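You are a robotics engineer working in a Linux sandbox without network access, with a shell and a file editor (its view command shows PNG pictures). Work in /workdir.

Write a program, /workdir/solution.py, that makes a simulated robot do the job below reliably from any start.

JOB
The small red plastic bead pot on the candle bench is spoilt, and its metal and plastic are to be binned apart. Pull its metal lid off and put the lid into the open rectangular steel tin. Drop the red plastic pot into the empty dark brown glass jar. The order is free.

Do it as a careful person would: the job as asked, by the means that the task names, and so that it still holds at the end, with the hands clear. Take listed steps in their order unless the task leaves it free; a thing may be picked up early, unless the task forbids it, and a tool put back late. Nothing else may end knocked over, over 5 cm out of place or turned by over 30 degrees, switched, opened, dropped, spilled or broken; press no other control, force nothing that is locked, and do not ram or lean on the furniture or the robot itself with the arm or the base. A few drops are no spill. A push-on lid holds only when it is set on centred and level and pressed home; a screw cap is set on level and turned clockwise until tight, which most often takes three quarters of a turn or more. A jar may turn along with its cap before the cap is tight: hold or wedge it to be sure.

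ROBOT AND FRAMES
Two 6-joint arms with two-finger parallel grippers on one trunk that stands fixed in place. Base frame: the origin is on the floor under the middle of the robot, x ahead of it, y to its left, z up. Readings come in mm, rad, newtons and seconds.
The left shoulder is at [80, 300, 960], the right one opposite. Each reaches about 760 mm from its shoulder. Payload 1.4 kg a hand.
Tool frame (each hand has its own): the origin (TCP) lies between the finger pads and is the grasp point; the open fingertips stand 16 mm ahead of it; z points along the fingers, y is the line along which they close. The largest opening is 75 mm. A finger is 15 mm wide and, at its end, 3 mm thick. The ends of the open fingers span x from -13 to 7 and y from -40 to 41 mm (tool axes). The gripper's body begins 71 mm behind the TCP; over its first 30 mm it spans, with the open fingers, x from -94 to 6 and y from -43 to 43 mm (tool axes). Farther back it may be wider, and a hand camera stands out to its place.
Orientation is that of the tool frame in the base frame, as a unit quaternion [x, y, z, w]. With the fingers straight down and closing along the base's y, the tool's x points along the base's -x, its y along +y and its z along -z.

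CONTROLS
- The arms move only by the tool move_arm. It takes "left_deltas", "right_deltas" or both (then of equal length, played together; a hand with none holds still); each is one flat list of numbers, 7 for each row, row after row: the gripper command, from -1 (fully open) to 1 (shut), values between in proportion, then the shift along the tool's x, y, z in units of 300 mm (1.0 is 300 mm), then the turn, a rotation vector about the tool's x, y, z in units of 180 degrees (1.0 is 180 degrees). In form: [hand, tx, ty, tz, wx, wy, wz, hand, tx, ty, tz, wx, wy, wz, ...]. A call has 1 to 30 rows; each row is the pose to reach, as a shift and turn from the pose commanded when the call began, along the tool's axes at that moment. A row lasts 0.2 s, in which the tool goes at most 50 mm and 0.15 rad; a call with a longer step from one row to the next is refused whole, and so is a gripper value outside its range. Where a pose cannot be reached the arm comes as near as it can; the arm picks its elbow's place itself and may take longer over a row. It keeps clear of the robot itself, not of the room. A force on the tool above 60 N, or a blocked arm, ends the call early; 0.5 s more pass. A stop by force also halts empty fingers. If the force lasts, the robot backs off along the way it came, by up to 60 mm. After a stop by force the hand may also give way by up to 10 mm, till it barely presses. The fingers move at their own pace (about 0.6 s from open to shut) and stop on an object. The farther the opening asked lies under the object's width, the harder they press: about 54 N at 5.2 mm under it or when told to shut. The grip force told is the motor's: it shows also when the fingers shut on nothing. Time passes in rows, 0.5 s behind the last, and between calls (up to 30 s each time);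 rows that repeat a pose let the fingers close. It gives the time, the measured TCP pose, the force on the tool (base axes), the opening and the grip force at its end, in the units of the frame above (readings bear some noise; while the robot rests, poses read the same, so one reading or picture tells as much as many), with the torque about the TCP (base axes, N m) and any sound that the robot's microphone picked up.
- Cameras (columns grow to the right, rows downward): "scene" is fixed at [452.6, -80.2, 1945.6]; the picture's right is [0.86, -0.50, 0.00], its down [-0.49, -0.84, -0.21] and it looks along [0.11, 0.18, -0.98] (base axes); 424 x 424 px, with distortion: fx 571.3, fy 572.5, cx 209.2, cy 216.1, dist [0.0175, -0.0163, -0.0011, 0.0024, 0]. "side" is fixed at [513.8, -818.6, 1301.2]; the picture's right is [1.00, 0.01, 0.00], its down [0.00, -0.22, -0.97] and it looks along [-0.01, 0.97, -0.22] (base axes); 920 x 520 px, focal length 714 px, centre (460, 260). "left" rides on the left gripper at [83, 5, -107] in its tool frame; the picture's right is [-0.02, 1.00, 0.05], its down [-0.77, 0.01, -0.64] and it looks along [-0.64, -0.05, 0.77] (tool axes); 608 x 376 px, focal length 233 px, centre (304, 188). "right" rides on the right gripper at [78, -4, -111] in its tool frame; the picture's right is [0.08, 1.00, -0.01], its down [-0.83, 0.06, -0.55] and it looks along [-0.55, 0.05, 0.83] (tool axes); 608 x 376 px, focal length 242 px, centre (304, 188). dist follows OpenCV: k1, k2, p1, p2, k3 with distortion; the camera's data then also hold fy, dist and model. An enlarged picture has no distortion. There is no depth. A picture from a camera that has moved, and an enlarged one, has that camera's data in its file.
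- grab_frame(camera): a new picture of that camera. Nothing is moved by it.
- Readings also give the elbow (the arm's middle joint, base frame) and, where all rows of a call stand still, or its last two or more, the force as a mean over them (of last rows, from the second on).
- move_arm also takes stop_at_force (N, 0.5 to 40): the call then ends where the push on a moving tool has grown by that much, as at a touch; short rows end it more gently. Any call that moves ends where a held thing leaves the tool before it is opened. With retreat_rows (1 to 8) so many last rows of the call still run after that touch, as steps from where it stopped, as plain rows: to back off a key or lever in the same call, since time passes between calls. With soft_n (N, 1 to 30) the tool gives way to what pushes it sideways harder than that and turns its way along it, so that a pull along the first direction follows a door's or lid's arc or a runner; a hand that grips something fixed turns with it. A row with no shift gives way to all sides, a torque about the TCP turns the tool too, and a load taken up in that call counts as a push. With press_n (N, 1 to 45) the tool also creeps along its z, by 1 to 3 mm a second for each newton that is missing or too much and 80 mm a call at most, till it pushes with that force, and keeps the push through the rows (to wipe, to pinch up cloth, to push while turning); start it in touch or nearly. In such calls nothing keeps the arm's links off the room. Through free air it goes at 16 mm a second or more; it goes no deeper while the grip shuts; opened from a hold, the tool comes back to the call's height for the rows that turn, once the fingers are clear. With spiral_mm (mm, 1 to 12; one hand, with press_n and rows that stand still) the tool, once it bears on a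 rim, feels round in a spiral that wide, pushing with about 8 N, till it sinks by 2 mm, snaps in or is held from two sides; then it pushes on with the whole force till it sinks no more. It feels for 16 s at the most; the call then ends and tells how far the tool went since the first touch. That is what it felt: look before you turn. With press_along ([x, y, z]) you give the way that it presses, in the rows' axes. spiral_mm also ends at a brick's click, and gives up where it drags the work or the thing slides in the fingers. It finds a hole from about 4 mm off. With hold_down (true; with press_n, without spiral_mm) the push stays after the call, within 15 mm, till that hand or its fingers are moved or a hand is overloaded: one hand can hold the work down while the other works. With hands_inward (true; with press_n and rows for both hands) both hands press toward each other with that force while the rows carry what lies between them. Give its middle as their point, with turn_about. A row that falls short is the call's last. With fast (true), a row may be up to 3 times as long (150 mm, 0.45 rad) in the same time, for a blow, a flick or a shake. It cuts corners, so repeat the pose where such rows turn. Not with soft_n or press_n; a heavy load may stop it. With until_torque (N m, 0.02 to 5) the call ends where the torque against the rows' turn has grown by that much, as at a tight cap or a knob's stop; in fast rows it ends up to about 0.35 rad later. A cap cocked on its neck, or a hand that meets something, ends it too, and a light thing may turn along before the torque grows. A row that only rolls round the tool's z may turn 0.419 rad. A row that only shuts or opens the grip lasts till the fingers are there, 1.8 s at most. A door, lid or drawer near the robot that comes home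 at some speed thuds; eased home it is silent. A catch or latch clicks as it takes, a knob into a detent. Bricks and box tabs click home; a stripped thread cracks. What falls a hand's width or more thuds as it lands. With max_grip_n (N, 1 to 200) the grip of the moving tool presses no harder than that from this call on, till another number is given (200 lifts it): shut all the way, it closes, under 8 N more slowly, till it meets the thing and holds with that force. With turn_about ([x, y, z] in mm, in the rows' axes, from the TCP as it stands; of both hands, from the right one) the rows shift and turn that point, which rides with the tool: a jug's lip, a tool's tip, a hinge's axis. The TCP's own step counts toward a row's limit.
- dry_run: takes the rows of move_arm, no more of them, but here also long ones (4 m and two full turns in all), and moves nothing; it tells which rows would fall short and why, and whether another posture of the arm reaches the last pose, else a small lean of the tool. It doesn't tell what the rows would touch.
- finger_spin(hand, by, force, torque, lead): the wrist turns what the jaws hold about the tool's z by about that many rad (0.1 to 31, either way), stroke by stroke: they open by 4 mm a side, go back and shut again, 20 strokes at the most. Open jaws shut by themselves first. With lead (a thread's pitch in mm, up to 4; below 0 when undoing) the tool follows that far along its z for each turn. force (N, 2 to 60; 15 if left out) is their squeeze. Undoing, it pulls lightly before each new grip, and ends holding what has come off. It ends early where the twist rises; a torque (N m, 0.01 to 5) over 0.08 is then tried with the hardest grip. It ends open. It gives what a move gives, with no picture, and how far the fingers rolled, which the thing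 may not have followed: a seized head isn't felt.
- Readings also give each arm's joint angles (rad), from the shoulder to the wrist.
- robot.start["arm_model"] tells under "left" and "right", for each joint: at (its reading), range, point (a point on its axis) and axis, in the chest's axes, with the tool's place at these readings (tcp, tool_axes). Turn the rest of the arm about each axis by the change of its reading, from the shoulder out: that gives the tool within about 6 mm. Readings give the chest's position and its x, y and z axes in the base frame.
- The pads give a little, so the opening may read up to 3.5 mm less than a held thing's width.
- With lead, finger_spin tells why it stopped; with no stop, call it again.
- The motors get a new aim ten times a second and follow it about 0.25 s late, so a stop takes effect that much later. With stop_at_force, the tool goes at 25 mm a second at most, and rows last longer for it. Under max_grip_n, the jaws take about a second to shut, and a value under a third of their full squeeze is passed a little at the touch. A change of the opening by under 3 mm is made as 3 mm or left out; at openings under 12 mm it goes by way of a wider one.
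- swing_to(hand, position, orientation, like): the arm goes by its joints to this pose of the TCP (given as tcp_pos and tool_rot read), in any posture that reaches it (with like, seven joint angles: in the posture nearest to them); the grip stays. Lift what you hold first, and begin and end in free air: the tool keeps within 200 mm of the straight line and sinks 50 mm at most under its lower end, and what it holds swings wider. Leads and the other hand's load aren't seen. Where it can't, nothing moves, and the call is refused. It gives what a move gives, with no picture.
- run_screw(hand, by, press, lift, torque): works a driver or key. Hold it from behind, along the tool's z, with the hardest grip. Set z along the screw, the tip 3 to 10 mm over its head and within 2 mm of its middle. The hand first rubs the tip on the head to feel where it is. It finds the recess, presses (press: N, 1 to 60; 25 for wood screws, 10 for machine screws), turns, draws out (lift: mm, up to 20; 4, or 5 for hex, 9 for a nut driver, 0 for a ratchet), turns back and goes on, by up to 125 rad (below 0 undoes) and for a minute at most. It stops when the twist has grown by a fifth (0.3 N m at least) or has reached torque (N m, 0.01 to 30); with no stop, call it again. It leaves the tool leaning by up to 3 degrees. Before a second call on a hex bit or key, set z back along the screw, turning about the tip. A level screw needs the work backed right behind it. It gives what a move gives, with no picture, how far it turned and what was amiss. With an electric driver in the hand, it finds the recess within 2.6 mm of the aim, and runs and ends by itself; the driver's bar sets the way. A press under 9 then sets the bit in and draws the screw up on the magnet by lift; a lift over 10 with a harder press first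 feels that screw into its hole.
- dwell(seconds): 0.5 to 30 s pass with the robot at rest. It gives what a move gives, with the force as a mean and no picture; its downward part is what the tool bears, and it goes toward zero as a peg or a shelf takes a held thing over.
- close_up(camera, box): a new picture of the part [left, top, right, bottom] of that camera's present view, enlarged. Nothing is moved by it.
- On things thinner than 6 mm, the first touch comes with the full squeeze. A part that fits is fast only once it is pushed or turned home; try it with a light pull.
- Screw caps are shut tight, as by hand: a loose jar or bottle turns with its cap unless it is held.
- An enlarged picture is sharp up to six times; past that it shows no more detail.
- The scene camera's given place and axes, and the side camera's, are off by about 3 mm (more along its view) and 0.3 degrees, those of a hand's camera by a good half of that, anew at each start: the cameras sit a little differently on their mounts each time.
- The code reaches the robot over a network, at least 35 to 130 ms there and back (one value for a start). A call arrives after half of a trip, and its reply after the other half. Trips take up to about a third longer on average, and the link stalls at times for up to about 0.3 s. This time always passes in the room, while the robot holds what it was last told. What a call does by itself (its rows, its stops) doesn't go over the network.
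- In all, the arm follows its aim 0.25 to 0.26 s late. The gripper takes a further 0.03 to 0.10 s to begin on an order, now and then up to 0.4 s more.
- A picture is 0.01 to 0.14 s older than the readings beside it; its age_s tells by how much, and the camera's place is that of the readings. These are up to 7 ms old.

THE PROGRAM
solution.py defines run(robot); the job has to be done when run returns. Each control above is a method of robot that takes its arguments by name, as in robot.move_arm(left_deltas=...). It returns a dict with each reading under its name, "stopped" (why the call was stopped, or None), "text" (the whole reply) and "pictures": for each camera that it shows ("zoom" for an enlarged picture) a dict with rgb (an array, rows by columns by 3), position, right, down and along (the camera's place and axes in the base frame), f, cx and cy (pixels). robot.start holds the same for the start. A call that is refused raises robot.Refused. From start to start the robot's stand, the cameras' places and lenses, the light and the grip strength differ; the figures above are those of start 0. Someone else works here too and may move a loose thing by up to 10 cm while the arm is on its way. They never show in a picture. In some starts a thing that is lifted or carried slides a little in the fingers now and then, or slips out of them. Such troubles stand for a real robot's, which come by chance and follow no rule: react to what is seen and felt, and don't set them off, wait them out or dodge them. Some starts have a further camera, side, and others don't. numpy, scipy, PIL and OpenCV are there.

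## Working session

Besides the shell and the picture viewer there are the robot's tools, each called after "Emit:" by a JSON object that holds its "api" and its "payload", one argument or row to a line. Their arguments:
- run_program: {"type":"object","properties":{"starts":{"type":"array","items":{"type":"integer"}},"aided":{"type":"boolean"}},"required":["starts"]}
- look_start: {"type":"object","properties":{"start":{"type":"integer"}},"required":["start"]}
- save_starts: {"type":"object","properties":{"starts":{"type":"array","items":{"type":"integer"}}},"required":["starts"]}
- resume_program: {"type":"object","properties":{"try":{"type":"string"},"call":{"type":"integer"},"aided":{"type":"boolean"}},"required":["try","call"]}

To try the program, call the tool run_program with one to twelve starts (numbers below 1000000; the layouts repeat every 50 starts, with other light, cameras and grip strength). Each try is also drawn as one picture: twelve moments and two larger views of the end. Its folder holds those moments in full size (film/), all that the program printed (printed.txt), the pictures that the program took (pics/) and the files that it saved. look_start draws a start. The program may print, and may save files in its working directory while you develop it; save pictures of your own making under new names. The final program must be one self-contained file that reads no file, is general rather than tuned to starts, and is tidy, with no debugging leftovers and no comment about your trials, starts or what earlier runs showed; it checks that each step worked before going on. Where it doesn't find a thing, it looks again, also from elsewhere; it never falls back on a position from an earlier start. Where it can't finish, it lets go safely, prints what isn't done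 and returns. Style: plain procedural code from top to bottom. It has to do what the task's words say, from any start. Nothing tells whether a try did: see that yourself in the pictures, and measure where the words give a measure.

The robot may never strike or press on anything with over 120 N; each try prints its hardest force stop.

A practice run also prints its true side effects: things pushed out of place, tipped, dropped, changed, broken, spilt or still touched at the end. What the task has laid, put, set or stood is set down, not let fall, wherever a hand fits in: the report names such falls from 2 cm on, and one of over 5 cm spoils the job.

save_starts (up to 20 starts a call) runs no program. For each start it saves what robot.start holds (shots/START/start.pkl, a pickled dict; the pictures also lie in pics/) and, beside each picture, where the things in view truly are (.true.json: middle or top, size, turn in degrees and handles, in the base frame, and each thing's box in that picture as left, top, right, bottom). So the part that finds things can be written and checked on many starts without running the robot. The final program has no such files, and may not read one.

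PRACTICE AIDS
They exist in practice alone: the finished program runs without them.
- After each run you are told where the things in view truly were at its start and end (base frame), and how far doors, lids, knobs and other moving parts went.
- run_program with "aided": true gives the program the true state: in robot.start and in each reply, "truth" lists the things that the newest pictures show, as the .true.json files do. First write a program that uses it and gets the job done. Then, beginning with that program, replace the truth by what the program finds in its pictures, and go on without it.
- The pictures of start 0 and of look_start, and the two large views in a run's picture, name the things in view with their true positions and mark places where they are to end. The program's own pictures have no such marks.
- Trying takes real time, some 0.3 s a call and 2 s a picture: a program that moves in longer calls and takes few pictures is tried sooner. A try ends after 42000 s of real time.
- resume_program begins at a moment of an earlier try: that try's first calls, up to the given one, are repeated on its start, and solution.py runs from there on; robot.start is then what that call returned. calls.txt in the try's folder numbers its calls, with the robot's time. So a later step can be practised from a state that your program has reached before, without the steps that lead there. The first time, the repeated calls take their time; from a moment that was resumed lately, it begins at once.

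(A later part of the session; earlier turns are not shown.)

```bash
cd /workdir && cat src/b_pic.py src/c_scene.py
```

```text
# ---------------------------------------------------------------- pictures

def project(view, points):
    d = np.asarray(points) - view["position"]
    x, y = d @ view["right"] / (d @ view["along"]), d @ view["down"] / (d @ view["along"])
    if view.get("dist") is not None:
        k1, k2, p1, p2, k3 = view["dist"]
        r = x * x + y * y
        gain = 1 + r * (k1 + r * (k2 + r * k3))
        x, y = x * gain + 2 * p1 * x * y + p2 * (r + 2 * x * x), y * gain + 2 * p2 * x * y + p1 * (r + 2 * y * y)
    return np.stack([view["cx"] + view["f"] * x, view["cy"] + view.get("fy", view["f"]) * y], axis=-1)


def ray(view, pixel):
    x, y = (pixel[0] - view["cx"]) / view["f"], (pixel[1] - view["cy"]) / view["f"]
    return unit(view["along"] + x * view["right"] + y * view["down"])


def scale(view, point):
    """Pixels to the mm at a point."""
    return view["f"] / max((point - view["position"]) @ view["along"], 30)


def sample(image, pixels):
    """An image's values (with a last axis for its channels) at any array of pixel places."""
    count = pixels.size // 2
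    where = np.resize((pixels - 0.5).astype(np.float32), (count // 512 + 1, 512, 2))
    values = cv2.remap(image, where, None, cv2.INTER_LINEAR, borderMode=cv2.BORDER_REPLICATE)
    return values.reshape(where.size // 2, -1)[:count].reshape(*pixels.shape[:-1], -1)


def in_view(view, pixels):
    return ((pixels > 2) & (pixels < np.array(view["rgb"].shape[1::-1]) - 2)).all(axis=-1)


def picture(robot, camera):
    return robot.grab_frame(camera=camera)["pictures"][camera]


def enlarged(robot, camera, view, point, reach):
    """A close-up of what lies within reach of a point, or None if the camera doesn't look there."""
    size = np.array(view["rgb"].shape[1::-1])
    middle = project(view, point)
    if not in_view(view, middle):
        return None
    half = min(max(reach * scale(view, point), size[1] / 12), size[1] / 2) * size / size[1]
    middle = np.clip(middle, half, size - half)
    box = [int(round(v)) for v in np.r_[middle - half, middle + half]]
    return robot.close_up(camera=camera, box=box)["pictures"]["zoom"]


def corrected(arm, view):
    """A hand camera's picture with the camera where it truly is, as far as that is known."""
    p, R = true_pose(arm)
    place, axes = arm["camera"]
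    return dict(view, position=p + R @ (place + arm["mount"]), right=R @ axes[0], down=R @ axes[1], along=R @ axes[2])


def shades(view, blur=0.8):
    return np.log(cv2.GaussianBlur(view["rgb"].astype(np.float32), (0, 0), blur) + 20)


def detail(view):
    return shades(view) - shades(view, 4)


def darkness(view):
    return -shades(view).mean(axis=2)


def redness(view):
    r, g, b = cv2.split(cv2.GaussianBlur(view["rgb"].astype(np.float32), (0, 0), 0.8))
    return (r - g - np.maximum(g - b, 0)) / (r + g + b + 20)


def contrast(image, pixels, normals):
    """Edge strength: for one channel the fall along the normals, for colours any change."""
    change = sample(image, pixels - normals) - sample(image, pixels + normals)
    return change[..., 0] if image.ndim == 2 else np.linalg.norm(change, axis=-1)


def outline(view, points, tangents):
    """Where a curve lies in the picture, with its normals."""
    pixels = project(view, points)
    along = unit(project(view, points + 0.05 * tangents) - pixels)
    return pixels, along[..., ::-1] * [-1, 1]


def edge_scores(view, image, points, tangents, blur, cap):
    """How well each point of a curve, or of many curves, lies on an edge that is blurred by so many pixels."""
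    pixels, normals = outline(view, points, tangents)
    strength = contrast(cv2.GaussianBlur(image, (0, 0), blur), pixels, 2 * blur * normals)
    return np.minimum(strength / cap, 1) * in_view(view, pixels)


def fit_edges(view, image, shape, guess, doubt, widths):
    """Fit shape(x) -> (points, tangents) to an image's edges, searching ever more narrowly (mm).

    Gives x and the share of the outline that lies on an edge.
    """
    x = np.array(guess, float)
    prior = 1 / np.square(np.array(doubt, float))
    k = scale(view, shape(x)[0].mean(axis=0))
    for width in widths:
        pixels, normals = outline(view, *shape(x))
        steps = np.linspace(-1, 1, 2 * int(3 * width * k) + 7)
        tried = pixels[:, None] + (width * k + 1) * steps[:, None] * normals[:, None]
        strength = np.maximum(contrast(image, tried, normals[:, None]), 0) * in_view(view, tried)
        best = np.arange(len(pixels)), np.argmax(strength * np.exp(-0.5 * steps ** 2), axis=1)
        trust = np.minimum(strength[best] / (np.median(strength[best]) + 1e-3), 1)
        for _ in range(3):
            pixels = project(view, shape(x)[0])
            gap = ((tried[best] - pixels) * normals).sum(axis=1) / k
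            J = np.array([((project(view, shape(x + d)[0]) - pixels) * normals).sum(axis=1) / k / 0.05
                          for d in 0.05 * np.eye(len(x))]).T
            w = trust / (1 + (gap / max(0.3, width / 3)) ** 2) ** 2
            x += np.linalg.solve(J.T @ (w[:, None] * J) + np.diag(prior), J.T @ (w * gap) + prior * (guess - x))
    return x, np.mean((abs(gap) < 0.5) & (trust > 0.3))


def grid(*axes):
    return np.stack(np.meshgrid(*axes, indexing="ij"), axis=-1).reshape(-1, len(axes))


# ---------------------------------------------------------------- what the scene camera sees

def ring(middle, radius, count=48):
    """Points and tangents of a level circle."""
    out = np.array([level(heading) for heading in np.arange(count) * 360 / count + 3])
    return middle + radius * out, np.cross(UP, out)


def blobs(view, image, height, inner, outer):
    """Places at a height, best first, where a disc is higher in an image than a ring round it."""
    places = grid(np.arange(360, 900, 3.0), np.arange(-540, 540, 3.0), [height]).reshape(180, 360, 3)
    pixels = project(view, places)
    plan = cv2.GaussianBlur(sample(image, pixels), (0, 0), 0.6)
    size = 2 * round(inner / 3) + 1
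    disc = cv2.getStructuringElement(cv2.MORPH_ELLIPSE, (size, size))
    around = [np.roll(plan, np.round(step[:2] / 3).astype(int), (0, 1)) for step in ring(0, outer, 16)[0]]
    score = (cv2.filter2D(plan, -1, disc / disc.sum()) - np.percentile(around, 80, axis=0)) * in_view(view, pixels)
    peaks = (score == ndimage.maximum_filter(score, 15)) & (score > 0.03)
    return places[peaks][np.argsort(-score[peaks])]


def see_ring(robot, guess, radius, spread, look, least, height_doubt=0.01):
    """Find a level circle near a guess in a close-up of the scene. Gives its middle or None."""
    view = enlarged(robot, "scene", robot.start["pictures"]["scene"], guess, radius + spread + 8)
    if view is None:
        return None
    image = look(view)
    steps = np.arange(-spread, spread + 0.1, 0.8)
    shifts = grid(steps, steps, [0])
    points, tangents = ring(guess, radius)
    score = edge_scores(view, image, points + shifts[:, None], tangents, 0.6, 0.1).mean(axis=1)
    middle, share = fit_edges(view, image, lambda x: ring(x, radius, 96), guess + shifts[score.argmax()],
                              [50, 50, height_doubt], [1.5, 1, 0.8, 0.6])
    DEV['ring']=(round(score.max(),2),round(share,2))
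    return middle if (score.max() + share) / 2 > least else None


def find_jar(robot, height, height_doubt=0.01):
    """The middle of the jar's dark mouth, which lies at about this height, or None."""
    view = picture(robot, "scene")
    for guess in blobs(view, darkness(view), height, 28, 62)[:3]:
        mouth = see_ring(robot, guess, MOUTH_RADIUS, 20, darkness, 0.55, height_doubt)
        if mouth is not None:
            return mouth
    return None


def find_lid(robot, bench, height, height_doubt=0.01):
    """The middle of the lid's top, which lies at about this height, or None."""
    view = picture(robot, "scene")
    guesses = blobs(view, -darkness(view), height, 11, 21)
    off_jar = np.linalg.norm(guesses - bench["jar"], axis=1) > 60
    for guess in guesses[off_jar & (inset(bench, guesses) > 10) & (guesses[:, 1] < 150)][:6]:
        top = see_ring(robot, guess, LID_TOP_RADIUS, 20, detail, 0.65, height_doubt)
        if top is not None:
            return top
    return None


def inset(bench, places):
    """How far places lie behind the bench's front edge."""
    return places @ level(bench["heading"]) - bench["edge"]


def find_edge(robot, height):
    """The heading across the front edge of a top of this height, and how far off that edge is; or None."""
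    view = picture(robot, "scene")
    image = detail(view)
    edges, headings = np.arange(620, 340, -1.5), np.arange(-20, 20.1, 0.5)
    score = []
    for heading in headings:
        along = level(heading + 90)
        points = height * UP + edges[:, None, None] * level(heading) + np.linspace(-220, 220, 60)[:, None] * along
        score.append(edge_scores(view, image, points, along, 0.5, 0.2).mean(axis=1))
    best = np.max(score, axis=1).argmax()
    lines = score[best]
    return {"heading": headings[best], "edge": edges[np.argmax(lines > 0.8 * lines.max())]} if lines.max() > 0.25 else None


def find_bench(robot):
    """The bench's front edge and height, which the seen sizes of jar and lid give, with their places; or None."""
    guess = robot.start["chest position"][2]
    mouth = find_jar(robot, guess, 100)
    bench = None if mouth is None else find_edge(robot, mouth[2] - JAR_HEIGHT)
    if bench is None:
        return None
    bench["jar"] = mouth
    top = find_lid(robot, bench, mouth[2] - JAR_HEIGHT + POT_HEIGHT + LID_HEIGHT, 100)
    if top is None:
        return None
    bench["height"] = (mouth[2] - JAR_HEIGHT + top[2] - POT_HEIGHT - LID_HEIGHT) / 2
    bench.update(find_edge(robot, bench["height"]) or {})
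    bench["pot"] = np.r_[top[:2], bench["height"] + POT_HEIGHT / 2]
    return bench
```

```bash
cd /workdir && cat src/d_hands.py src/e_job.py
```

```text
# ---------------------------------------------------------------- what the hands see

def finger_shape():
    """The edges of the open fingers that a hand's camera sees, in tool axes."""
    z = np.linspace(10, -35, 16)
    outer = np.column_stack([8.1 - 0.07 * z, np.interp(-z, [-10, 16, 35], [39.9, 43.0, 49.4]), z])
    z = np.linspace(13, -23, 13)
    inner = np.column_stack([0.85 * z - 20.6, np.interp(-z, [-1, 26], [38.25, 39.6]), z])
    curves = [curve * [1, side, 1] for curve in (outer, inner) for side in (-1, 1)]
    return np.vstack(curves), unit(np.vstack([np.gradient(curve, axis=0) for curve in curves]))


def find_mount(arm):
    """Measure, from the open fingers in its picture, how the hand's camera sits on its bracket."""
    view = arm["robot"].start["pictures"][arm["side"]]
    arm["camera"] = ((view["position"] - arm["tcp"]) @ arm["tool"],
                     np.array([view["right"], view["down"], view["along"]]) @ arm["tool"])
    points, tangents = finger_shape()
    points, tangents = arm["tcp"] + points @ arm["tool"].T, tangents @ arm["tool"].T
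    image = shades(view, 0.7)
    shifts = grid(*[np.arange(-6, 6.1, 1.0)] * 3)
    score = np.minimum(contrast(image, *outline(view, points + shifts[:, None], tangents)), 0.3).mean(axis=1)
    shift, share = fit_edges(view, image, lambda x: (points + x, tangents), shifts[score.argmax()], [3, 3, 3], [1, 0.6])
    if share > 0.5:
        arm["mount"] = -shift @ arm["tool"]


def axis_of(x):
    """The axis of a round thing whose pose is its middle and its lean along x and y in percent."""
    return unit(np.array([x[3], x[4], 100.0]))


def pot_shape(view, x):
    """The outline of the red wall of the pot under its lid."""
    middle, axis = x[:3], axis_of(x)
    away = view["position"] - middle
    above = away @ axis
    front = unit(away - above * axis)
    limb = np.arccos(min(POT_RADIUS / (away @ front), 0.9))
    angles = np.r_[[-limb] * 14, [limb] * 14, np.tile(np.linspace(-0.93, 0.93, 22) * limb, 2)][:, None]
    heights = np.r_[np.tile(np.linspace(-17, 15, 14), 2), [-POT_HEIGHT / 2] * 22, [POT_HEIGHT / 2] * 22][:, None]
    radii = np.r_[[POT_RADIUS] * 50, [LID_RADIUS if above > POT_HEIGHT / 2 else POT_RADIUS] * 22][:, None]
    out = np.cos(angles) * front + np.sin(angles) * np.cross(axis, front)
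    around = np.cross(axis, out)
    tangents = np.vstack([[-axis] * 14, [axis] * 14, around[28:50], -around[50:]])
    return middle + radii * out + heights * axis, tangents


def see_round(arm, guess, spread, shape, look, cap, above, reach):
    """Find an upright round thing near a guess in the hand's camera. Gives its pose (see axis_of) or None."""
    view = corrected(arm, picture(arm["robot"], arm["side"]))
    image = look(view)
    sight = unit(guess - view["position"])
    across = unit(np.cross(sight, UP))
    steps = np.arange(-spread, spread + 1, 2.0)
    shifts = grid(steps, steps, steps[::3]) @ np.array([across, np.cross(across, sight), sight])
    points, tangents = shape(view, np.r_[guess, 0, 0])
    score = edge_scores(view, image, points[::2] + shifts[:, None], tangents[::2], 1.5, cap).mean(axis=1)
    x = np.r_[guess + shifts[score.argmax()], 0, 0]
    x, _ = fit_edges(view, image, lambda x: shape(view, x), x, [30, 30, 30, 10, 10], [5, 3, 1.5, 1])
    close = enlarged(arm["robot"], arm["side"], view, x[:3] - above, reach) if score.max() > 0.2 else None
    if close is None:
        return None
    close = corrected(arm, close)
    x, share = fit_edges(close, look(close), lambda x: shape(close, x), x, [30, 30, 30, 15, 15], [3, 1.5, 1, 0.6])
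    DEV['round']=(score.max(),share)
    return x if share > 0.55 else None


def see_pot(arm, guess, spread):
    return see_round(arm, guess, spread, pot_shape, redness, 0.2, 0 * UP, 42)


def jar_shape(view, x):
    """The outline of the jar, whose pose is the middle of its mouth and its lean."""
    mouth, axis = x[:3], axis_of(x)
    away = view["position"] - mouth
    above = away @ axis
    front = unit(away - above * axis)
    heights = np.tile(np.r_[np.linspace(-60, -27, 12), np.linspace(-24, -13, 8), -4.5, -4], 2)
    radii = np.interp(heights, *JAR_PROFILE)
    slopes = np.interp(heights + 0.5, *JAR_PROFILE) - np.interp(heights - 0.5, *JAR_PROFILE)
    sides = np.repeat([-1, 1], len(heights) // 2)
    limbs = sides * np.arccos(np.clip((radii + slopes * (above - heights)) / (away @ front), -1, 1))
    angles = np.r_[limbs, np.linspace(-1.1, 1.1, 20) + np.pi * (above > 0)][:, None]
    out = np.cos(angles) * front + np.sin(angles) * np.cross(axis, front)
    tangents = np.vstack([sides[:, None] * (axis + slopes[:, None] * out[:-20]), np.sign(above) * np.cross(axis, out[-20:])])
    return mouth + np.r_[radii, [33.5] * 20][:, None] * out + np.r_[heights, [0] * 20][:, None] * axis, tangents


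def see_jar(arm, guess, spread):
    """Find the jar's mouth near a guess in the hand's camera. Gives its pose or None."""
    return see_round(arm, guess, spread, jar_shape, darkness, 0.4, 28 * UP, 62)


def tin_shape(view, x):
    """The tin's rim and its two outermost corners; its pose is the rim's middle, its lean and its heading."""
    axis = axis_of(x)
    across = unit(np.cross(axis, level(x[5])))
    frame = np.array([np.cross(across, axis), across, axis])
    a, b = TIN_HALF - 0.6
    run = np.linspace(-0.82, 0.82, 14)
    points = [[a * s, b * t, -0.3] for t in (-1, 1) for s in run] + [[a * t, b * s, -0.3] for t in (-1, 1) for s in run]
    camera = frame @ (view["position"] - x[:3])
    corners = grid([-1, 1], [-1, 1], [0]) * np.r_[TIN_HALF - TIN_CORNER, 0]
    sights = unit((corners - camera) * [1, 1, 0])
    for side in (-1, 1):
        outermost = np.argmax(side * sights @ np.cross(camera, UP))
        limb = corners[outermost] + side * TIN_CORNER * np.cross(UP, sights[outermost])
        points += [limb - depth * UP for depth in np.linspace(5, 44, 12)]
    return x[:3] + np.array(points) @ frame, np.repeat(frame, [28, 28, 24], axis=0)


def see_tin(arm, near, spread):
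    """Find the tin in the hand's camera, with its rim within spread of a place. Gives its pose or None."""
    view = corrected(arm, picture(arm["robot"], arm["side"]))
    image = shades(view)
    foot = np.r_[view["position"][:2], near[2]]
    bearings = np.array([level(heading) for heading in heading_of(view["along"]) + np.arange(-48, 48, 0.7)])
    places = (foot + np.geomspace(110, 520, 56)[:, None, None] * bearings).reshape(-1, 3)
    places = places[np.linalg.norm(places - near, axis=1) < spread]
    if len(places) == 0:
        return None
    guesses = []
    for heading in range(-90, 90, 10):
        points, tangents = tin_shape(view, np.r_[near, 0, 0, heading])
        score = edge_scores(view, image, points[1::3] - near + places[:, None], tangents[1::3], 1.2, 0.3).mean(axis=1)
        guesses.append((-score.max(), *places[score.argmax()], 0, 0, heading))
    fits = [fit_edges(view, image, lambda x: tin_shape(view, x), guess[1:], [30, 30, 10, 3, 3, 15], [6, 4, 2.5, 1.5, 1])
            for guess in sorted(guesses)[:6]]
    x, share0 = max(fits, key=lambda fit: fit[1])
    close = enlarged(arm["robot"], arm["side"], view, x[:3] - 25 * UP, 62)
    if close is None:
        return None
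    close = corrected(arm, close)
    x, share = fit_edges(close, shades(close), lambda x: tin_shape(close, x), x, [30, 30, 30, 10, 10, 15], [2, 1.5, 1, 0.7])
    DEV['tin']=(-sorted(guesses)[0][0],share0,share)
    return x if share > 0.55 else None


def learn(arm, seen, middle, lean_doubt=0.006):
    """Correct the arm's errors so that a thing seen with this pose stands upright at middle."""
    p, _, J = kinematics(arm, arm["q"] + arm["error"][:6])
    lever, axis = seen[:3] - p - arm["error"][6:], axis_of(seen)
    H = np.block([[J[:3] + np.cross(J[3:].T, lever).T, np.eye(3)],
                  [np.cross(J[3:].T, axis).T[:2], np.zeros((2, 3))]])
    doubt = arm["doubt"] + np.diag(np.r_[[0.002] * 6, 1, 1, 1] ** 2)
    noise = [0.5, 0.5, 0.4, lean_doubt, lean_doubt]
    arm["error"], arm["doubt"] = kalman(arm["error"], doubt, H, np.r_[middle - seen[:3], -axis[:2]], noise)


# ---------------------------------------------------------------- handling

LID_IN_HAND = np.array([1.0, 0.0, 10.0])         # the middles of the held things, in tool axes
POT_IN_HAND = np.array([-9.5, 0.0, 8.5])
LID_TILT, POT_TILT = 35, 87                      # the hands' tilts when they hold these level
GRIP_FORCE = 40
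STIFFNESS = np.array([80, 80, 80, 40, 10, 10])   # N m to the rad


def hang(tilt):
    """How far the hand's camera hangs under the TCP."""
    return 110 * np.sin(np.radians(tilt)) - 100 * np.cos(np.radians(tilt))


def reaches(arm, p, R):
    return solve(arm, p, R)[1] < 1


def least_tilt(arm, p, heading, tilt):
    """The least tilt, from the given one up, at which the arm reaches a place."""
    while tilt < 90 and not reaches(arm, p, tool_axes(heading, tilt)):
        tilt += 2
    return tilt


def go(arm, p, heading, tilt, pace=25):
    return move(arm, p, tool_axes(heading, least_tilt(arm, p, heading, tilt)), pace)


def place(bench, behind, y, above):
    """The place at about this y that lies so far behind the bench's edge and above its top."""
    p = np.array([bench["edge"], y, bench["height"] + above])
    return p + (behind - inset(bench, p)) * level(bench["heading"])


def rise(arm, bench, above):
    """Lift the tool straight up until it is so far above the bench."""
    p, R = true_pose(arm)
    if p[2] < bench["height"] + above - 5:
        go(arm, np.r_[p[:2], bench["height"] + above], heading_of(R[:, 1]) - 90, np.degrees(np.arccos(-R[2, 2])), 15)


def park(arm, bench):
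    rise(arm, bench, 110)
    go(arm, place(bench, -50, 1.1 * arm["point"][0, 1], 120), 0, 35)


def holds(arm):
    return arm["width"] == 0 and 35 < arm["opening"] < 52


def sight(arm, middle, spread):
    """Look at the lidded pot and learn the arm's errors from it. False if it isn't within spread of its place."""
    seen = see_pot(arm, middle, spread)
    if seen is None or np.linalg.norm(seen[:3] - middle) > spread:
        return False
    learn(arm, seen, middle)
    return True


def face_pot(right, bench):
    """Find the lidded pot with the scene camera and the right hand's at once. Gives its middle or None."""
    robot, height = right["robot"], bench["height"] + POT_HEIGHT + LID_HEIGHT
    for _ in range(4):
        top = find_lid(robot, bench, height)
        if top is None:
            park(right, bench)
            continue
        middle = top - (POT_HEIGHT / 2 + LID_HEIGHT) * UP
        go(right, middle - 140 * level(35) + 80 * UP, 35, 40)
        again = see_ring(robot, top, LID_TOP_RADIUS, 4, detail, 0.55)
        if again is not None and sight(right, middle, 55):
            return middle
    return None


def find_tin(right, bench):
    """Look over the bench for the tin from high up, from one place after another. Gives its pose or None."""
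    rise(right, bench, 110)
    for y, heading in ((-260, 0), (-160, 10), (-360, -5), (-380, 30)):
        go(right, place(bench, 20, y, 180), bench["heading"] + heading, 28)
        tin = see_tin(right, place(bench, 190, -250, TIN_HEIGHT), 260)
        if tin is not None:
            return tin
    return None


def grip_lid(right, middle, heading, tilt):
    """Close the right hand on the lid of the standing pot, looking again as it comes nearer."""
    R = tool_axes(heading, tilt)
    grasp = middle + (POT_HEIGHT + LID_HEIGHT) / 2 * UP - R @ LID_IN_HAND
    for offset, within in ((45 * UP - 25 * level(heading), 5), (22 * UP, 3), (0 * UP, 2)):
        if not (settle(right, grasp + offset, R, within, 5 * within) and sight(right, middle, 14)):
            return False
    if np.linalg.norm(true_pose(right)[0] - grasp) > 2 and not settle(right, grasp, R, 1.5):
        return False
    grip(right, 0, max_grip_n=GRIP_FORCE)
    return holds(right)


def shift_pot(right, bench, middle, goal):
    """Carry the pot by its lid from one place on the bench to another."""
    p, R = true_pose(right)
    for step in (20 * UP, goal - middle + 20 * UP, goal - middle - 3 * UP):
        if not move(right, p + step, R, 10):
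            return


def grip_pot(left, middle, heading):
    """Close the left hand low on the pot. The hand lies level, with its camera in front of the bench."""
    R = tool_axes(heading, POT_TILT)
    grasp = middle - R @ POT_IN_HAND
    ahead = level(heading)
    if not (go(left, grasp - 120 * ahead + 85 * UP, heading, 70) and sight(left, middle, 55)):
        return False
    left["width"] = 64
    if not (settle(left, grasp - 85 * ahead + 55 * UP, R, 3) and sight(left, middle, 20)):
        return False
    if not (move(left, grasp - 65 * ahead + 12 * UP, R, 10) and move(left, grasp - 25 * ahead + 5 * UP, R, 10)):
        return False
    settle(left, grasp, R, 2.5, 8)
    if np.linalg.norm(true_pose(left)[0] - grasp) > 8:
        return False
    grip(left, 0, max_grip_n=GRIP_FORCE)
    return holds(left)


def pull(left, right):
    """Pull the hands apart with a growing force until something gives. True if each still holds its part."""
    starts = [(arm, arm["aim"], sign * kinematics(arm, arm["q"])[2][2] / 1000 / STIFFNESS)
              for arm, sign in ((left, -1), (right, 1))]
    gap = true_pose(right)[0][2] - true_pose(left)[0][2]
    for force in range(2, 36, 2):
        whole = play([(arm, [aim + f * per_newton for f in (force - 1, force)]) for arm, aim, per_newton in starts])
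        parted = true_pose(right)[0][2] - true_pose(left)[0][2] > gap + 18
        if parted or not (whole and holds(left) and holds(right)):
            break
    play([(left, [left["q"] + left["lag"]] * 2)])
    return parted and holds(left) and holds(right)


def take_apart(left, right, bench):
    """One try at getting the lid into the right hand and the pot into the left."""
    middle = face_pot(right, bench)
    if middle is None:
        return False
    heading = bench["heading"] - 27
    handy = inset(bench, middle) < 72 and abs(middle[1] - bench["pot"][1]) < 40
    if handy and grip_lid(right, middle, heading + 85, LID_TILT):
        rest = true_pose(right)
        if grip_pot(left, middle, heading) and pull(left, right):
            return True
        grip(left, 64)
        move(left, true_pose(left)[0] - 70 * level(heading) + 10 * UP, pace=12)
        park(left, bench)
        if holds(right):
            move(right, *rest, 8)
    elif not handy:
        heading = heading_of(middle - right["point"][0]) + 10
        if grip_lid(right, middle, heading, least_tilt(right, middle + 60 * UP, heading, LID_TILT)):
            shift_pot(right, bench, middle, place(bench, 52, bench["pot"][1], POT_HEIGHT / 2))
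    grip(right, OPEN)
    rise(right, bench, 100)
    return False


def drop_pot(left, bench):
    """Bring the held pot over the jar's mouth and let it go. False if it wasn't let go there."""
    robot = left["robot"]
    mouth = find_jar(robot, bench["height"] + JAR_HEIGHT)
    if mouth is None:
        return False
    bench["jar"] = mouth
    heading = heading_of(mouth - left["point"][0])
    if not go(left, mouth - 130 * level(heading) + 45 * UP, heading, 62):
        return False
    seen = see_jar(left, mouth, 30)
    if seen is None or see_ring(robot, mouth, MOUTH_RADIUS, 3, darkness, 0.5) is None:
        return False
    learn(left, seen, mouth, 0.02)
    for tilt in range(68, 92, 2):
        R = tool_axes(heading, tilt)
        over = np.r_[(mouth - R @ POT_IN_HAND)[:2], bench["height"] + hang(tilt) + 58]
        if reaches(left, over + 5 * level(heading), R):
            break
    for _ in range(4):
        settle(left, over, R, 2.5, 20)
        p, axes = true_pose(left)
        middle = p + axes @ POT_IN_HAND
        top = middle + POT_HEIGHT / 2 * axes @ tool_axes(0, POT_TILT)[2]
        seen = see_ring(robot, top, POT_RADIUS - 0.7, 18, redness, 0.4)
        if not holds(left) or see_ring(robot, mouth, MOUTH_RADIUS, 3, darkness, 0.3) is None:
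            return False
        miss = (middle - mouth + (0 if seen is None else seen - top)) * [1, 1, 0]
        if np.linalg.norm(miss) < 4:
            break
        over = np.r_[(p - miss)[:2], over[2]]
    if np.linalg.norm(miss) > 12:
        return False
    grip(left, 62)
    go(left, mouth - 130 * level(heading) + 60 * UP, heading, 62)
    return True


def tin_pose(right, tin):
    """The lowest place in the tin to which the lid can be brought, with the hand's heading and tilt."""
    quarters = round((heading_of(tin[:3] - right["point"][0]) - tin[5]) / 90)
    heading, half = tin[5] + 90 * quarters, TIN_HALF[quarters % 2]
    for tilt in range(LID_TILT, 70, 2):
        above = max(hang(tilt) + 10, 22)
        behind = max(((TIN_HEIGHT - above) * np.sin(np.radians(tilt)) + 10) / np.cos(np.radians(tilt)), 18)
        for along in ((behind - 30) / 2, behind + 9 - half):
            p = tin[:3] + along * level(heading) + (above - TIN_HEIGHT) * UP
            if reaches(right, p, tool_axes(heading, tilt)):
                return p, heading, tilt
    return p, heading, tilt


def put_lid(right, bench):
    """Lower the held lid into the tin and let it go. False if it wasn't let go there."""
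    tin = bench["tin"]
    for back, above, spread in ((70, 75, 40), (0, 35, 15)):
        p, heading, tilt = tin_pose(right, tin)
        if not go(right, np.r_[p[:2], tin[2] + above] - back * level(heading), heading, tilt):
            return False
        tin = bench["tin"] = see_tin(right, tin[:3], spread)
        if tin is None:
            return False
    p, heading, tilt = tin_pose(right, tin)
    over = np.r_[p[:2], tin[2] + 25]
    settle(right, over, tool_axes(heading, least_tilt(right, over, heading, tilt)), 2.5)
    move(right, p, tool_axes(heading, tilt), 6)
    inside = holds(right) and true_pose(right)[0][2] < p[2] + 8
    if inside:
        grip(right, 53)
    rise(right, bench, 110)
    return inside


def run(robot):
    left, right = make_arm(robot, "left"), make_arm(robot, "right")
    bench = find_bench(robot)
    for arm in (left, right):
        find_mount(arm)
        move(arm, true_pose(arm)[0] + [-10, 0, 105])
    bench = bench or find_bench(robot)
    if bench is None:
        print("Not done: the pot and the jar were not found.")
        return
    face_pot(right, bench)
    bench["tin"] = find_tin(right, bench)
    if not any(take_apart(left, right, bench) for _ in range(5)):
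        print("Not done: the lid is not off.")
        return
    rise(right, bench, 100)
    go(right, place(bench, 70, bench["pot"][1] - 170, 100), 25, LID_TILT)
    p, R = true_pose(left)
    move(left, p + 25 * UP, pace=10)
    go(left, p + 110 * UP, heading_of(R[:, 2]), 65, 15)
    for _ in range(3):
        if not holds(left) or drop_pot(left, bench):
            break
    park(left, bench)
    for _ in range(3):
        if bench["tin"] is None:
            bench["tin"] = find_tin(right, bench)
        if not holds(right) or bench["tin"] is None or put_lid(right, bench):
            break
    park(right, bench)
    picture(robot,"scene");enlarged(robot,"scene",robot.start["pictures"]["scene"],bench["jar"],60)
```

```bash
cd /workdir && cat dev/shim.py dev/mk.sh dev/log.sh dev/pv.py dev/lib.py
```

```text
# ---- dev shim
import pickle as _pk, sys as _sys, traceback as _tb, contextlib as _cl, time as _tm
np.set_printoptions(precision=1,suppress=True,linewidth=170)
TRACE=['move','settle','anchor','grip','learn','see_pot','see_jar','see_tin','see_ring','find_mount','tin_pose']
STEPS=['find_bench','face_pot','find_tin','grip_lid','shift_pot','grip_pot','pull','drop_pot','put_lid','pick_lid','pick_pot','find_red','pot_in_jar']
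TRACE+=STEPS
def _side(robot,P):
    if 'side' in robot.start['pictures']: enlarged(robot,'side',robot.start['pictures']['side'],P,90)
DEV={'steps':[],'T':{},'n':0,'t':0,'pics':[],'fits':[]}
class _Wrap:
    def __init__(s,r): s._r=r; s.start=r.start; s.Refused=r.Refused; _upd(r.start)
    def __getattr__(s,n):
        f=getattr(s._r,n)
        def g(**k):
            try: r=f(**k)
            except s._r.Refused as e: print('   !! refused',n,e);DEV['steps'].append('refused!');raise
            DEV['n']+=1;_upd(r);DEV['last']=r
            if 't' in r: DEV['t']=r['t'];DEV['r']=r
            for c,p in r['pictures'].items(): DEV['pics'].append((DEV['n'],k.get('camera'),c,_sys._getframe(2).f_code.co_name,{a:b for a,b in p.items() if a!='rgb'},dict(DEV['T'])))
            if n=='move_arm':
                for l in r['text'].split('\n'):
                    if not l.startswith(('t:','left_','right_','chest','truth')) and 'joints allow' not in l: print('   !!',DEV['n'],l[:300])
            return r
        return g
def _upd(r):
    t=r.get('truth') or []
    if isinstance(t,dict): t=t['things']
    for x in t: DEV['T'][x['name']]=x
def tr(n): return np.array(DEV['T'][{'pot':'pot of beads','lid':'bead pot lid','jar':'empty candle jar','tin':'wax mould','wax':'wax block'}[n]]['centre'])
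def _fmt(v):
    if isinstance(v,dict): return v.get('side','{}')
    if isinstance(v,np.ndarray):
        if v.shape==(3,3): return 'h%.0f/t%.0f/r%.0f'%(np.degrees(np.arctan2(-v[0,1],v[1,1])),np.degrees(np.arctan2(-v[2,0],-v[2,2])),np.degrees(np.arcsin(v[2,1])))
        return ' '.join(str(v).split()) if v.size<12 else 'arr'
    if isinstance(v,(tuple,list)): return '('+', '.join(_fmt(a) for a in v[:8])+')'
    if isinstance(v,(float,np.floating)): return '%.2f'%v
    if callable(v) or isinstance(v,_Wrap): return '.'
    return str(v)
def _trace(name):
    f=globals()[name]
    def g(*a,**k):
        if name=='grip' and a[1]>0 and DEV['T']:
            _side(a[0]['robot'],true_pose(a[0])[0]);print('   pot-jar',tr('pot')-tr('jar'),'lid-tin',tr('lid')-tr('tin'))
        r=f(*a,**k);x=''
        if name in('move','grip','settle'):
            p,R=true_pose(a[0]);x='at %s %s open %s'%(_fmt(p-(a[1] if name!='grip' else 0)),_fmt(R),a[0]['opening'])
        if name=='grip' and DEV['T']: x+=' pot %s lid %s'%(_fmt((tr('pot')-p)@R),_fmt((tr('lid')-p)@R));_side(a[0]['robot'],p)
        if name=='see_ring': x=str(DEV.get('ring')).replace('np.float64','')
        if name in('see_pot','see_jar'): x=_fmt(DEV.get('round'))
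        if name=='see_tin': x=_fmt(DEV.get('tin'))
        if name=='find_bench' and r: x=' '.join(k+' '+_fmt(v) for k,v in r.items())
        if name in STEPS: DEV['steps'].append(name+('' if r is not None and r is not False and r is not np.False_ else '!'))
        if name=='learn': x=_fmt(np.r_[np.degrees(a[0]['error'][:6]),a[0]['error'][6:]])
        if name=='find_mount': x=_fmt(a[0]['mount'])
        print('%d t%.0f'%(DEV['n'],DEV['t']),name,*[_fmt(v) for v in a],'->',_fmt(r),x)
        return r
    globals()[name]=g
_fe=fit_edges
def fit_edges(view,image,shape,*a,**k):
    r=_fe(view,image,shape,*a,**k)
    im=np.ascontiguousarray(view['rgb'][...,::-1]).copy()
    for u in np.clip(np.nan_to_num(project(view,shape(r[0])[0])),-99,9999): cv2.circle(im,(int(u[0]),int(u[1])),1,(0,255,0),-1)
    cv2.putText(im,'%.2f'%r[1],(3,im.shape[0]-6),0,.7,(0,255,255),2)
    if DEV.get('save',True): cv2.imwrite('fit_%03d_%s.jpg'%(DEV['n'],_sys._getframe(1).f_code.co_name),im)
    DEV['im']=im
    return r
_run=run
def run(robot):
    for n in TRACE:
        if n in globals(): _trace(n)
    with open('out.txt','w') as fo,_cl.redirect_stdout(fo):
        try: _run(_Wrap(robot))
        except Exception: _tb.print_exc(file=fo)
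    _pk.dump(DEV['pics'],open('pics.pkl','wb'))
    print(*[s for s in DEV['steps'] if s[-1]=='!' or s.startswith('pick')],*[l[:90] for l in open('out.txt') if l.startswith(('Not','Trace','Done'))])
cd /workdir; cat src/*.py dev/shim.py > solution.py; python -m pyflakes solution.py 2>/dev/null; python -c "import ast;ast.parse(open('solution.py').read())"
# usage: log.sh run from to
sed -e 's/ F \[[^]]*\]//; s/-> True at/~/; s/-> None//; s/\.0 / /g; s/\. / /g; s/\.\]/]/g; s/\[ /[/g; s/ \]/]/g; s/ right/ R/; s/ left/ L/; s/\/r-*0//g' /workdir/runs/$1/out.txt | grep -v ' learn ' | sed -E 's/([0-9]{2,})\.[0-9] /\1 /g; s/([0-9]{2,})\.[0-9]\]/\1]/g' | awk -v a=${2:-0} -v b=${3:-9999} '{if($1 ~ /^[0-9]+$/) n=$1; if(n>=a && n<=b) print}'
# usage: pv.py H run n n ...  (fit overlay if there is one, else raw picture of call n); 'run' may be repeated
import sys,glob,pickle,cv2,os
sys.path.insert(0,'/workdir/dev');from mont import mont
H=int(sys.argv[1]);ims=[];lab=[]
for a in sys.argv[2:]:
    if '_' in a:
        d='/workdir/runs/'+a;P=pickle.load(open(d+'/pics.pkl','rb'));F=[f for f in sorted(glob.glob(d+'/pics/*.png')) if not os.path.basename(f).startswith('000')];M={p[0]:(f,p[1]) for p,f in zip(P,F)};tag=a.split('start')[1];continue
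    ns=[n for n in M if M[n][1]=='side'] if a=='side' else [sorted(M)[int(a)]] if a[0]=='-' else [int(a.rstrip('r'))]
    for n in ns:
        g=glob.glob(d+'/fit_%03d_*'%n);im=cv2.imread(g[0] if g and a[-1]!='r' else M[n][0])
        ims.append(im[::-1,::-1] if M[n][1] in('left','right') else im);lab.append('%s:%d'%(tag,n))
cv2.imwrite('/workdir/v.png',mont(ims,H=H,labels=lab))
import pickle,json,glob,sys,os,time
sys.path.insert(0,'/workdir/dev')
from mont import mont
for f in sorted(glob.glob('/workdir/src/*.py')): exec(open(f).read())
np.set_printoptions(precision=1,suppress=True,linewidth=170)
NM={'pot':'pot of beads','lid':'bead pot lid','jar':'empty candle jar','tin':'wax mould','wax':'wax block','ring':'grimy ring','drawer':'wax blocks drawer'}
def load(s):
    S=pickle.load(open(f'/workdir/shots/{s}/start.pkl','rb'));T={}
    for f in glob.glob(f'/workdir/shots/{s}/pics/*.true.json'):
        t=json.load(open(f))
        if isinstance(t,dict): t=t['things']
        for x in t:T[x['name']]=x
    for k,v in NM.items():
        if v in T:T[k]=T[v]
    return S,T
def show(ims,**k): cv2.imwrite('/workdir/v.png',mont(ims,**k))
S9=[53,57,21,19,12,39,27,5,23,10,47,35]
def loadD(s):
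    D=pickle.load(open(f'/workdir/runs/009_start{s}/D.pkl','rb'));T=D['T']
    for k,v in NM.items():
        if v in T:T[k]=T[v]
    return D,T
DEV={}
```

View /workdir/start0/pics/000_scene.png

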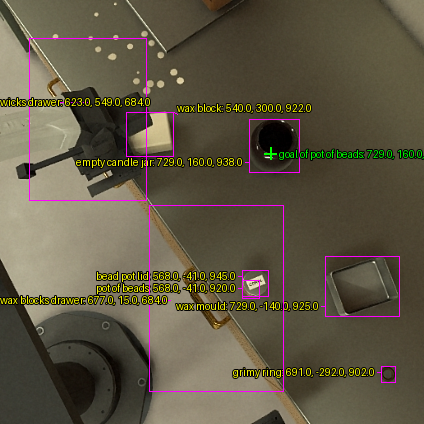

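View /workdir/start0/pics/000_side.png

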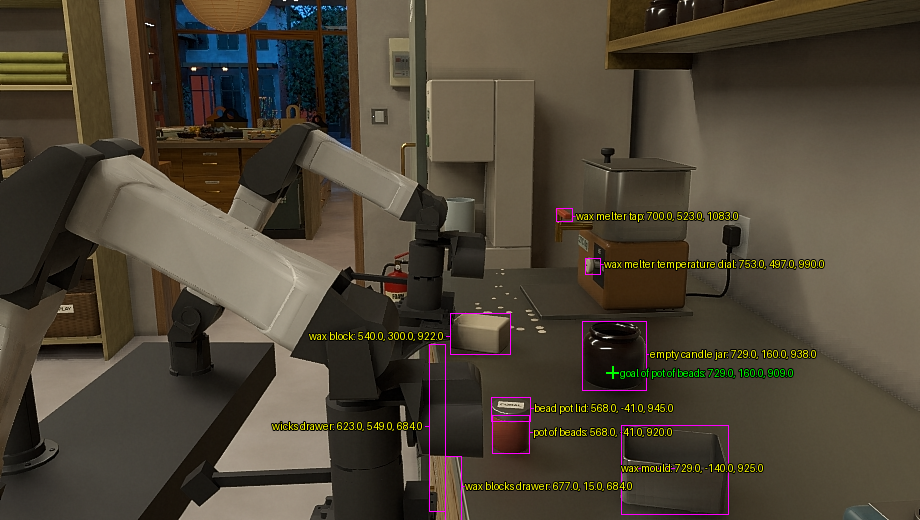

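```bash
cd /workdir && sh dev/log.sh 010_start12 0 400 | cut -c1-170; cat dev/t8.py
```

```text
2 t0 see_ring  [702 -57 959] 32.00 20  0.55 100 -> [701 -53 972] (np.float32(0.78), (0.79))
5 t0 see_ring  [501 -225 945] 22.20 20  0.65 100 -> [501 -220 957] (np.float32(0.9), (0.93))
6 t0 find_bench  -> {} heading -5.50 edge 464.00 jar [701 -53 972] height 901.44 pot [501 -220 921]
6 t0 find_mount L  [-0.7 -1 0.8]
7 t2 move L [386 297 990] ~ [-0.5 -0 -3.2] h-1/t-0/r-1 open 75.1
7 t2 find_mount R  [-1.1 -0.3 1.5]
8 t4 move R [296 -302 989] ~ [-0.2 0.1 -0.8] h0/t-0/r-1 open 75.1
10 t4 see_ring  [663 -309 951] 22.20 20  0.65 0.01  (np.float32(0.51), (0.56))
11 t4 see_ring  [492 -225 951] 22.20 20  0.65 0.01 -> [501 -223 951] (np.float32(0.93), (0.99))
12 t8 move R [386 -303 1001] h35/t40 25 ~ [-1.8 -0.8 1.7] h35/t40 open 75.1
13 t8 see_ring  [501 -223 951] 22.20 4  0.55 -> [501 -223 951] (np.float32(0.94), (0.94))
15 t8 see_pot R [501 -223 921] 55 -> [504 -228 915 -0.1 -4.3] (0.89, 0.92)
15 t8 face_pot R {} -> [501 -223 921] 
16 t11 move R [461 -259 1081] h-6/t28 25 ~ [1.5 1.1 -2.9] h-5/t28/r1 open 75.1
18 t11 see_tin R [631 -266 951] 260 -> [718 -45 961 -0.1 1.3 28] (0.94, 0.38, 0.57)
18 t11 find_tin R {} -> [718 -45 961 -0.1 1.3 28] 
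20 t11 see_ring  [444 -357 951] 22.20 20  0.65 0.01  (np.float32(0.69), (0.48))
21 t11 see_ring  [663 -306 951] 22.20 20  0.65 0.01  (np.float32(0.51), (0.71))
22 t11 see_ring  [495 -225 951] 22.20 20  0.65 0.01 -> [501 -223 951] (np.float32(0.97), (0.97))
23 t15 move R [386 -303 1001] h35/t40 25 ~ [1.9 -0.8 3.8] h35/t40 open 75.1
24 t15 see_ring  [501 -223 951] 22.20 4  0.55 -> [501 -223 951] (np.float32(0.9), (0.95))
26 t15 see_pot R [501 -223 921] 55 -> [501 -223 921 -0.5 -0.7] (0.90, 0.89)
26 t15 face_pot R {} -> [501 -223 921] 
27 t17 move R [483 -247 1000] h52/t35 25 ~ [-0.1 -0.2 -3.6] h53/t35 open 75.1
29 t17 see_pot R [501 -223 921] 14 -> [500 -220 924 -0.7 -0.7] (0.83, 0.90)
30 t18 move R [498 -227 977] h52/t35 15 ~ [-2.7 0.6 -1.2] h53/t34/r1 open 75.1
31 t19 move R [498 -227 977] h52/t35 15 ~ [2.1 0.5 1.1] h52/t35 open 75.1
33 t19 see_pot R [501 -223 921] 14 -> [501 -223 922 -0.7 -1.1] (0.83, 0.92)
34 t20 move R [498 -227 955] h52/t35 10 ~ [0 0.4 1.4] h52/t35 open 75.1
36 t20 see_pot R [501 -223 921] 14 -> [502 -222 920 -0.3 -1.1] (0.82, 0.93)
37 t21 move R [498 -227 955] h52/t35 12 ~ [-0.2 -0.6 3.6] h52/t35 open 75.1
38 t22 move R [498 -227 955] h52/t35 12 ~ [0.3 0.2 4.2] h53/t35 open 75.1
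39 t23 move R [498 -227 955] h52/t35 12 ~ [0.6 0.6 -0.2] h53/t35 open 75.1
41 t25 grip R 0  at [499 -226 954] h53/t35 open 44 pot [23 -1.5 38] lid [8.1 -1.4 17]
41 t25 grip_lid R [501 -223 921] 52.50 35 -> True 
42 t29 move L [392 -154 997] h-32/t70 25 ~ [-1.9 -2 5.1] h-32/t70/r-1 open 75.1
44 t29 see_pot L [501 -223 921] 55 -> [508 -217 913 -6.1 -0.8] (0.78, 0.93)
45 t31 move L [422 -172 967] h-32/t87 12 ~ [-0.6 -0.1 2] h-32/t87 open 63.9
47 t31 see_pot L [501 -223 921] 20 -> [525 -247 920 -4.6 -1.6] (0.85, 0.76)
47 t31 grip_pot L [501 -223 921] -32.50 -> False 
   pot-jar [-201 -172  -19] lid-tin [-138  103   21]
50 t33 grip L 64  at [422 -172 967] h-32/t87 open 63 pot [52 -1.9 98] lid [26 -1.8 97]
51 t34 move L [362 -135 977] ~ [1.3 -0.2 -4.4] h-32/t87/r1 open 63.9
52 t36 move L [364 -135 1011] h-32/t87 15 ~ [-0.1 -0.1 4.5] h-32/t87 open 63.9
53 t40 move L [447 331 1021] h-0/t35 25 ~ [-0.6 1.3 -0.9] h0/t35 open 63.9
54 t41 move R [499 -226 954] h53/t35 8 ~ [0 0 0] h53/t35 open 44.5
   pot-jar [-201 -172  -19] lid-tin [-138  103   21]
57 t42 grip R 75.00  at [499 -226 954] h53/t35 open 75 pot [23 -1.5 38] lid [8.1 -1.4 17]
58 t44 move R [499 -226 1001] h53/t35 15 ~ [0.4 0.5 0.3] h53/t35 open 75.1
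60 t44 see_ring  [492 -222 951] 22.20 20  0.65 0.01 -> [500 -222 951] (np.float32(0.94), (0.98))
61 t45 move R [385 -303 1001] h35/t40 25 ~ [0.3 -0.2 7.9] h35/t41/r-1 open 75.1
62 t45 see_ring  [500 -222 951] 22.20 4  0.55 -> [500 -222 951] (np.float32(0.95), (0.92))
64 t45 see_pot R [500 -222 921] 55 -> [499 -225 919 -0 0.2] (0.89, 0.92)
64 t45 face_pot R {} -> [500 -222 921] 
65 t48 move R [482 -246 1000] h52/t35 25 ~ [-1.5 0 -2.3] h52/t35 open 75.1
67 t48 see_pot R [500 -222 921] 14 -> [500 -222 921 -0.3 -0.1] (0.79, 0.92)
68 t49 move R [497 -226 977] h52/t35 15 ~ [-0.1 -1.2 0.6] h53/t35 open 75.1
70 t49 see_pot R [500 -222 921] 14 -> [501 -221 922 -0.5 -0.9] (0.79, 0.92)
71 t50 move R [497 -226 955] h52/t35 10 ~ [0.5 0.2 1.1] h53/t35 open 75.1
73 t50 see_pot R [500 -222 921] 14 -> [500 -221 919 -0 -0.6] (0.78, 0.90)
74 t51 move R [497 -226 955] h52/t35 12 ~ [-0.4 -0.1 -2.6] h52/t35 open 75.1
75 t52 move R [497 -226 955] h52/t35 12 ~ [-0.5 1.8 -1.2] h52/t35 open 75.1
76 t53 move R [497 -226 955] h52/t35 12 ~ [0.7 0.1 1.7] h52/t35 open 75.1
77 t54 move R [497 -226 955] h52/t35 12 ~ [-0.3 -0.1 -0.8] h52/t35 open 75.1
79 t55 grip R 0  at [496 -226 953] h53/t35/r1 open 44 pot [20 -0.3 38] lid [6 -0.1 17]
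79 t55 grip_lid R [500 -222 921] 52.50 35 -> True 
80 t60 move L [391 -153 997] h-32/t70 25 ~ [-3.4 -0 -0.7] h-33/t69 open 63.9
82 t60 see_pot L [500 -222 921] 55 -> [502 -225 918 2.7 -0.7] (0.87, 0.92)
83 t62 move L [421 -172 967] h-32/t87 12 ~ [-0.5 -1.7 3.6] h-32/t87 open 63.9
84 t63 move L [421 -172 967] h-32/t87 12 ~ [0.6 0.8 -1.4] h-32/t87 open 63.9
86 t63 see_pot L [500 -222 921] 20  (0.85, 0.53)
86 t63 grip_pot L [500 -222 921] -32.50 -> False 
   pot-jar [-204 -169  -19] lid-tin [-141  106   21]
89 t64 grip L 64  at [422 -171 966] h-32/t87 open 63 pot [51 -1.4 94] lid [25 -1.4 93]
90 t66 move L [362 -133 976] ~ [0.3 -0.3 -3.6] h-32/t87 open 63.9
91 t67 move L [363 -134 1011] h-32/t87 15 ~ [-0.1 1.4 2.2] h-32/t87 open 63.9
92 t72 move L [447 331 1021] h-0/t35 25 ~ [0.4 1.2 -0.2] h-0/t35 open 63.9
93 t72 move R [496 -226 953] h53/t35/r1 8 ~ [0 0 0] h53/t35/r1 open 44.5
   pot-jar [-204 -169  -19] lid-tin [-141  106   21]
96 t74 grip R 75.00  at [495 -226 953] h53/t35/r1 open 74 pot [20 -0.8 38] lid [5.6 -0.5 17]
97 t75 move R [495 -226 1001] h53/t35 15 ~ [-1.2 -0.1 2.4] h53/t35 open 74.5
99 t75 see_ring  [489 -219 951] 22.20 20  0.65 0.01 -> [497 -220 951] (np.float32(0.93), (0.98))
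100 t77 move R [383 -300 1001] h35/t40 25 ~ [2.1 -0.8 3.3] h35/t40 open 74.5
101 t77 see_ring  [497 -220 951] 22.20 4  0.55 -> [497 -220 951] (np.float32(0.88), (0.96))
103 t77 see_pot R [497 -220 921] 55 -> [497 -222 920 0.6 0.7] (0.89, 0.93)
103 t77 face_pot R {} -> [497 -220 921] 
104 t79 move R [479 -243 1000] h52/t35 25 ~ [-0.4 0.4 -1.2] h52/t35 open 74.5
106 t79 see_pot R [497 -220 921] 14 -> [498 -220 923 -0.5 -0.3] (0.82, 0.92)
107 t80 move R [494 -224 977] h52/t35 15 ~ [-0.7 0.3 0.5] h53/t35 open 74.5
109 t80 see_pot R [497 -220 921] 14 -> [498 -219 921 -0.1 -0.7] (0.81, 0.90)
110 t82 move R [494 -224 955] h52/t35 10 ~ [0.5 0.2 0.5] h53/t35 open 74.5
112 t82 see_pot R [497 -220 921] 14 -> [498 -219 920 -0.3 -0.8] (0.78, 0.90)
114 t84 grip R 0  at [495 -224 954] h52/t35 open 44 pot [22 -1.7 38] lid [7.2 -1.6 17]
114 t84 grip_lid R [497 -220 921] 52.50 35 -> True 
115 t88 move L [388 -150 997] h-32/t70 25 ~ [-1.3 1.4 1.5] h-32/t70/r-1 open 63.9
117 t88 see_pot L [497 -220 921] 55 -> [502 -221 921 1.2 -1.3] (0.88, 0.92)
118 t91 move L [418 -169 967] h-32/t87 12 ~ [-1.5 -0.9 1.6] h-32/t87 open 63.9
120 t91 see_pot L [497 -220 921] 20 -> [510 -234 923 3 -2.2] (0.94, 0.74)
121 t92 move L [435 -180 924] h-32/t87 10 ~ [-1.2 4.1 -5.2] h-32/t87/r1 open 63.9
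122 t94 move L [469 -201 917] h-32/t87 10 ~ [0.8 0 2] h-33/t87 open 63.9
123 t96 move L [490 -215 912] h-32/t87 8 ~ [-2.8 -0.9 1] h-33/t87 open 63.9
124 t96 move L [490 -215 912] h-32/t87 8 ~ [-1 -2.1 1.2] h-33/t87 open 63.9
125 t97 move L [490 -215 912] h-32/t87 8 ~ [-0.4 -1.3 0.5] h-33/t87 open 63.9
127 t99 grip L 0  at [489 -217 912] h-33/t87 open 42 pot [-0.5 -0.4 26] lid [-25 -0.2 23]
127 t99 grip_pot L [497 -220 921] -32.50 -> True 
   !! 131 heard: pop
Traceback (most recent call last):
  File "solution.py", line 892, in run
    try: _run(_Wrap(robot))
         ~~~~^^^^^^^^^^^^^^
  File "solution.py", line 804, in run
    if not any(take_apart(left, R, bench) for _ in range(5)):
           ~~~^^^^^^^^^^^^^^^^^^^^^^^^^^^^^^^^^^^^^^^^^^^^^^^^^^
  File "solution.py", line 804, in <genexpr>
    if not any(take_apart(left, R, bench) for _ in range(5)):
               ~~~~~~~~~~^^^^^^^^^^^^^^^^^^^^
  File "solution.py", line 703, in take_apart
    if grip_pot(left, middle, heading) and pull(left, R):
                                           ~~~~^^^^^^^^^^^^^
  File "solution.py", line 864, in g
    r=f(*a,**k);x=''
  File "solution.py", line 690, in pull
    play([(left, [left["q"] + L["lag"]] * 2)])
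    ~~~~^^^^^^^^^^^^^^^^^^^^^^^^^^^^^^^^^^^^^^^^^
  File "solution.py", line 135, in play
    reply = parts[0][0]["robot"].move_arm(**deltas, **options)
  File "solution.py", line 837, in g
    r=f(**k);DEV['n']+=1;_upd(r);DEV['last']=r
Refused: row 1 steps farther than a row can; nothing moved
exec(open('dev/lib.py').read())
src=open('dev/geo.py').read();exec(src[src.index('from scipy'):src.index("if __name__")])
print('left tilt, tcp height | right (tilt,x,z of lid) -> clearance open75 / open60 / shut')
for tA,hA in((88,11),(86,12),(86,14)):
  for tB,lx,lz in((40,1,12),(40,1,9),(40,0,7),(30,1,10)):
    o=[]
    for psi in(80,90,100):
      RA=tool_axes(0,tA);RB=tool_axes(psi,tB);B=[0,0,45]-RB@[lx,0,lz]+hand_pts(45)@RB.T
      o.append([cKDTree([-9,0,hA]+hand_pts(op)@RA.T).query(B,distance_upper_bound=30)[0].min() for op in(75,60,43)])
    print(tA,hA,tB,lx,lz,*np.array(o))
S,T=load(0)
class R: start=S
L,Rr=make_arm(R,'left'),make_arm(R,'right')
for x in(480,560):
  print('high look',x,[(z,t,round(solve(Rr,np.array([x,-260,z]),tool_axes(5,t))[1])) for z in(1070,1100,1130) for t in(20,27,35)])
o=[]
for s in range(50):
    S,T=load(s);zb=T['pot']['centre'][2]-20;c=np.r_[T['tin']['centre'][:2],zb];y=T['tin']['yaw']
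    def need(arm,f,h):
        for t in range(30,100,2):
            if solve(arm,f(t),tool_axes(h,t))[1]<1:return t
        return 100
    j=np.r_[T['jar']['centre'][:2],zb];hj=heading_of(j-L['point'][0])
    hang=lambda t:110*np.sin(np.radians(t))-100*np.cos(np.radians(t))
    P=np.array(T['pot']['centre'])
    o.append([need(Rr,lambda t:c+25*UP,y),need(Rr,lambda t:c+80*UP,y),need(Rr,lambda t:c+115*UP-70*level(y),y),need(L,lambda t:j+max(hang(t)+58,105)*UP-11*level(hj),hj),need(L,lambda t:j+130*UP-120*level(hj),hj),y-heading_of(c-Rr['point'][0]),solve(L,P-9*UP,tool_axes(-37,86))[1],solve(L,P-9*UP,tool_axes(-23,86))[1],solve(Rr,P+110*UP,tool_axes(67,40))[1]])
print(np.sort(o,0)[[0,1,10,25,40,-3,-2,-1]].T)
```

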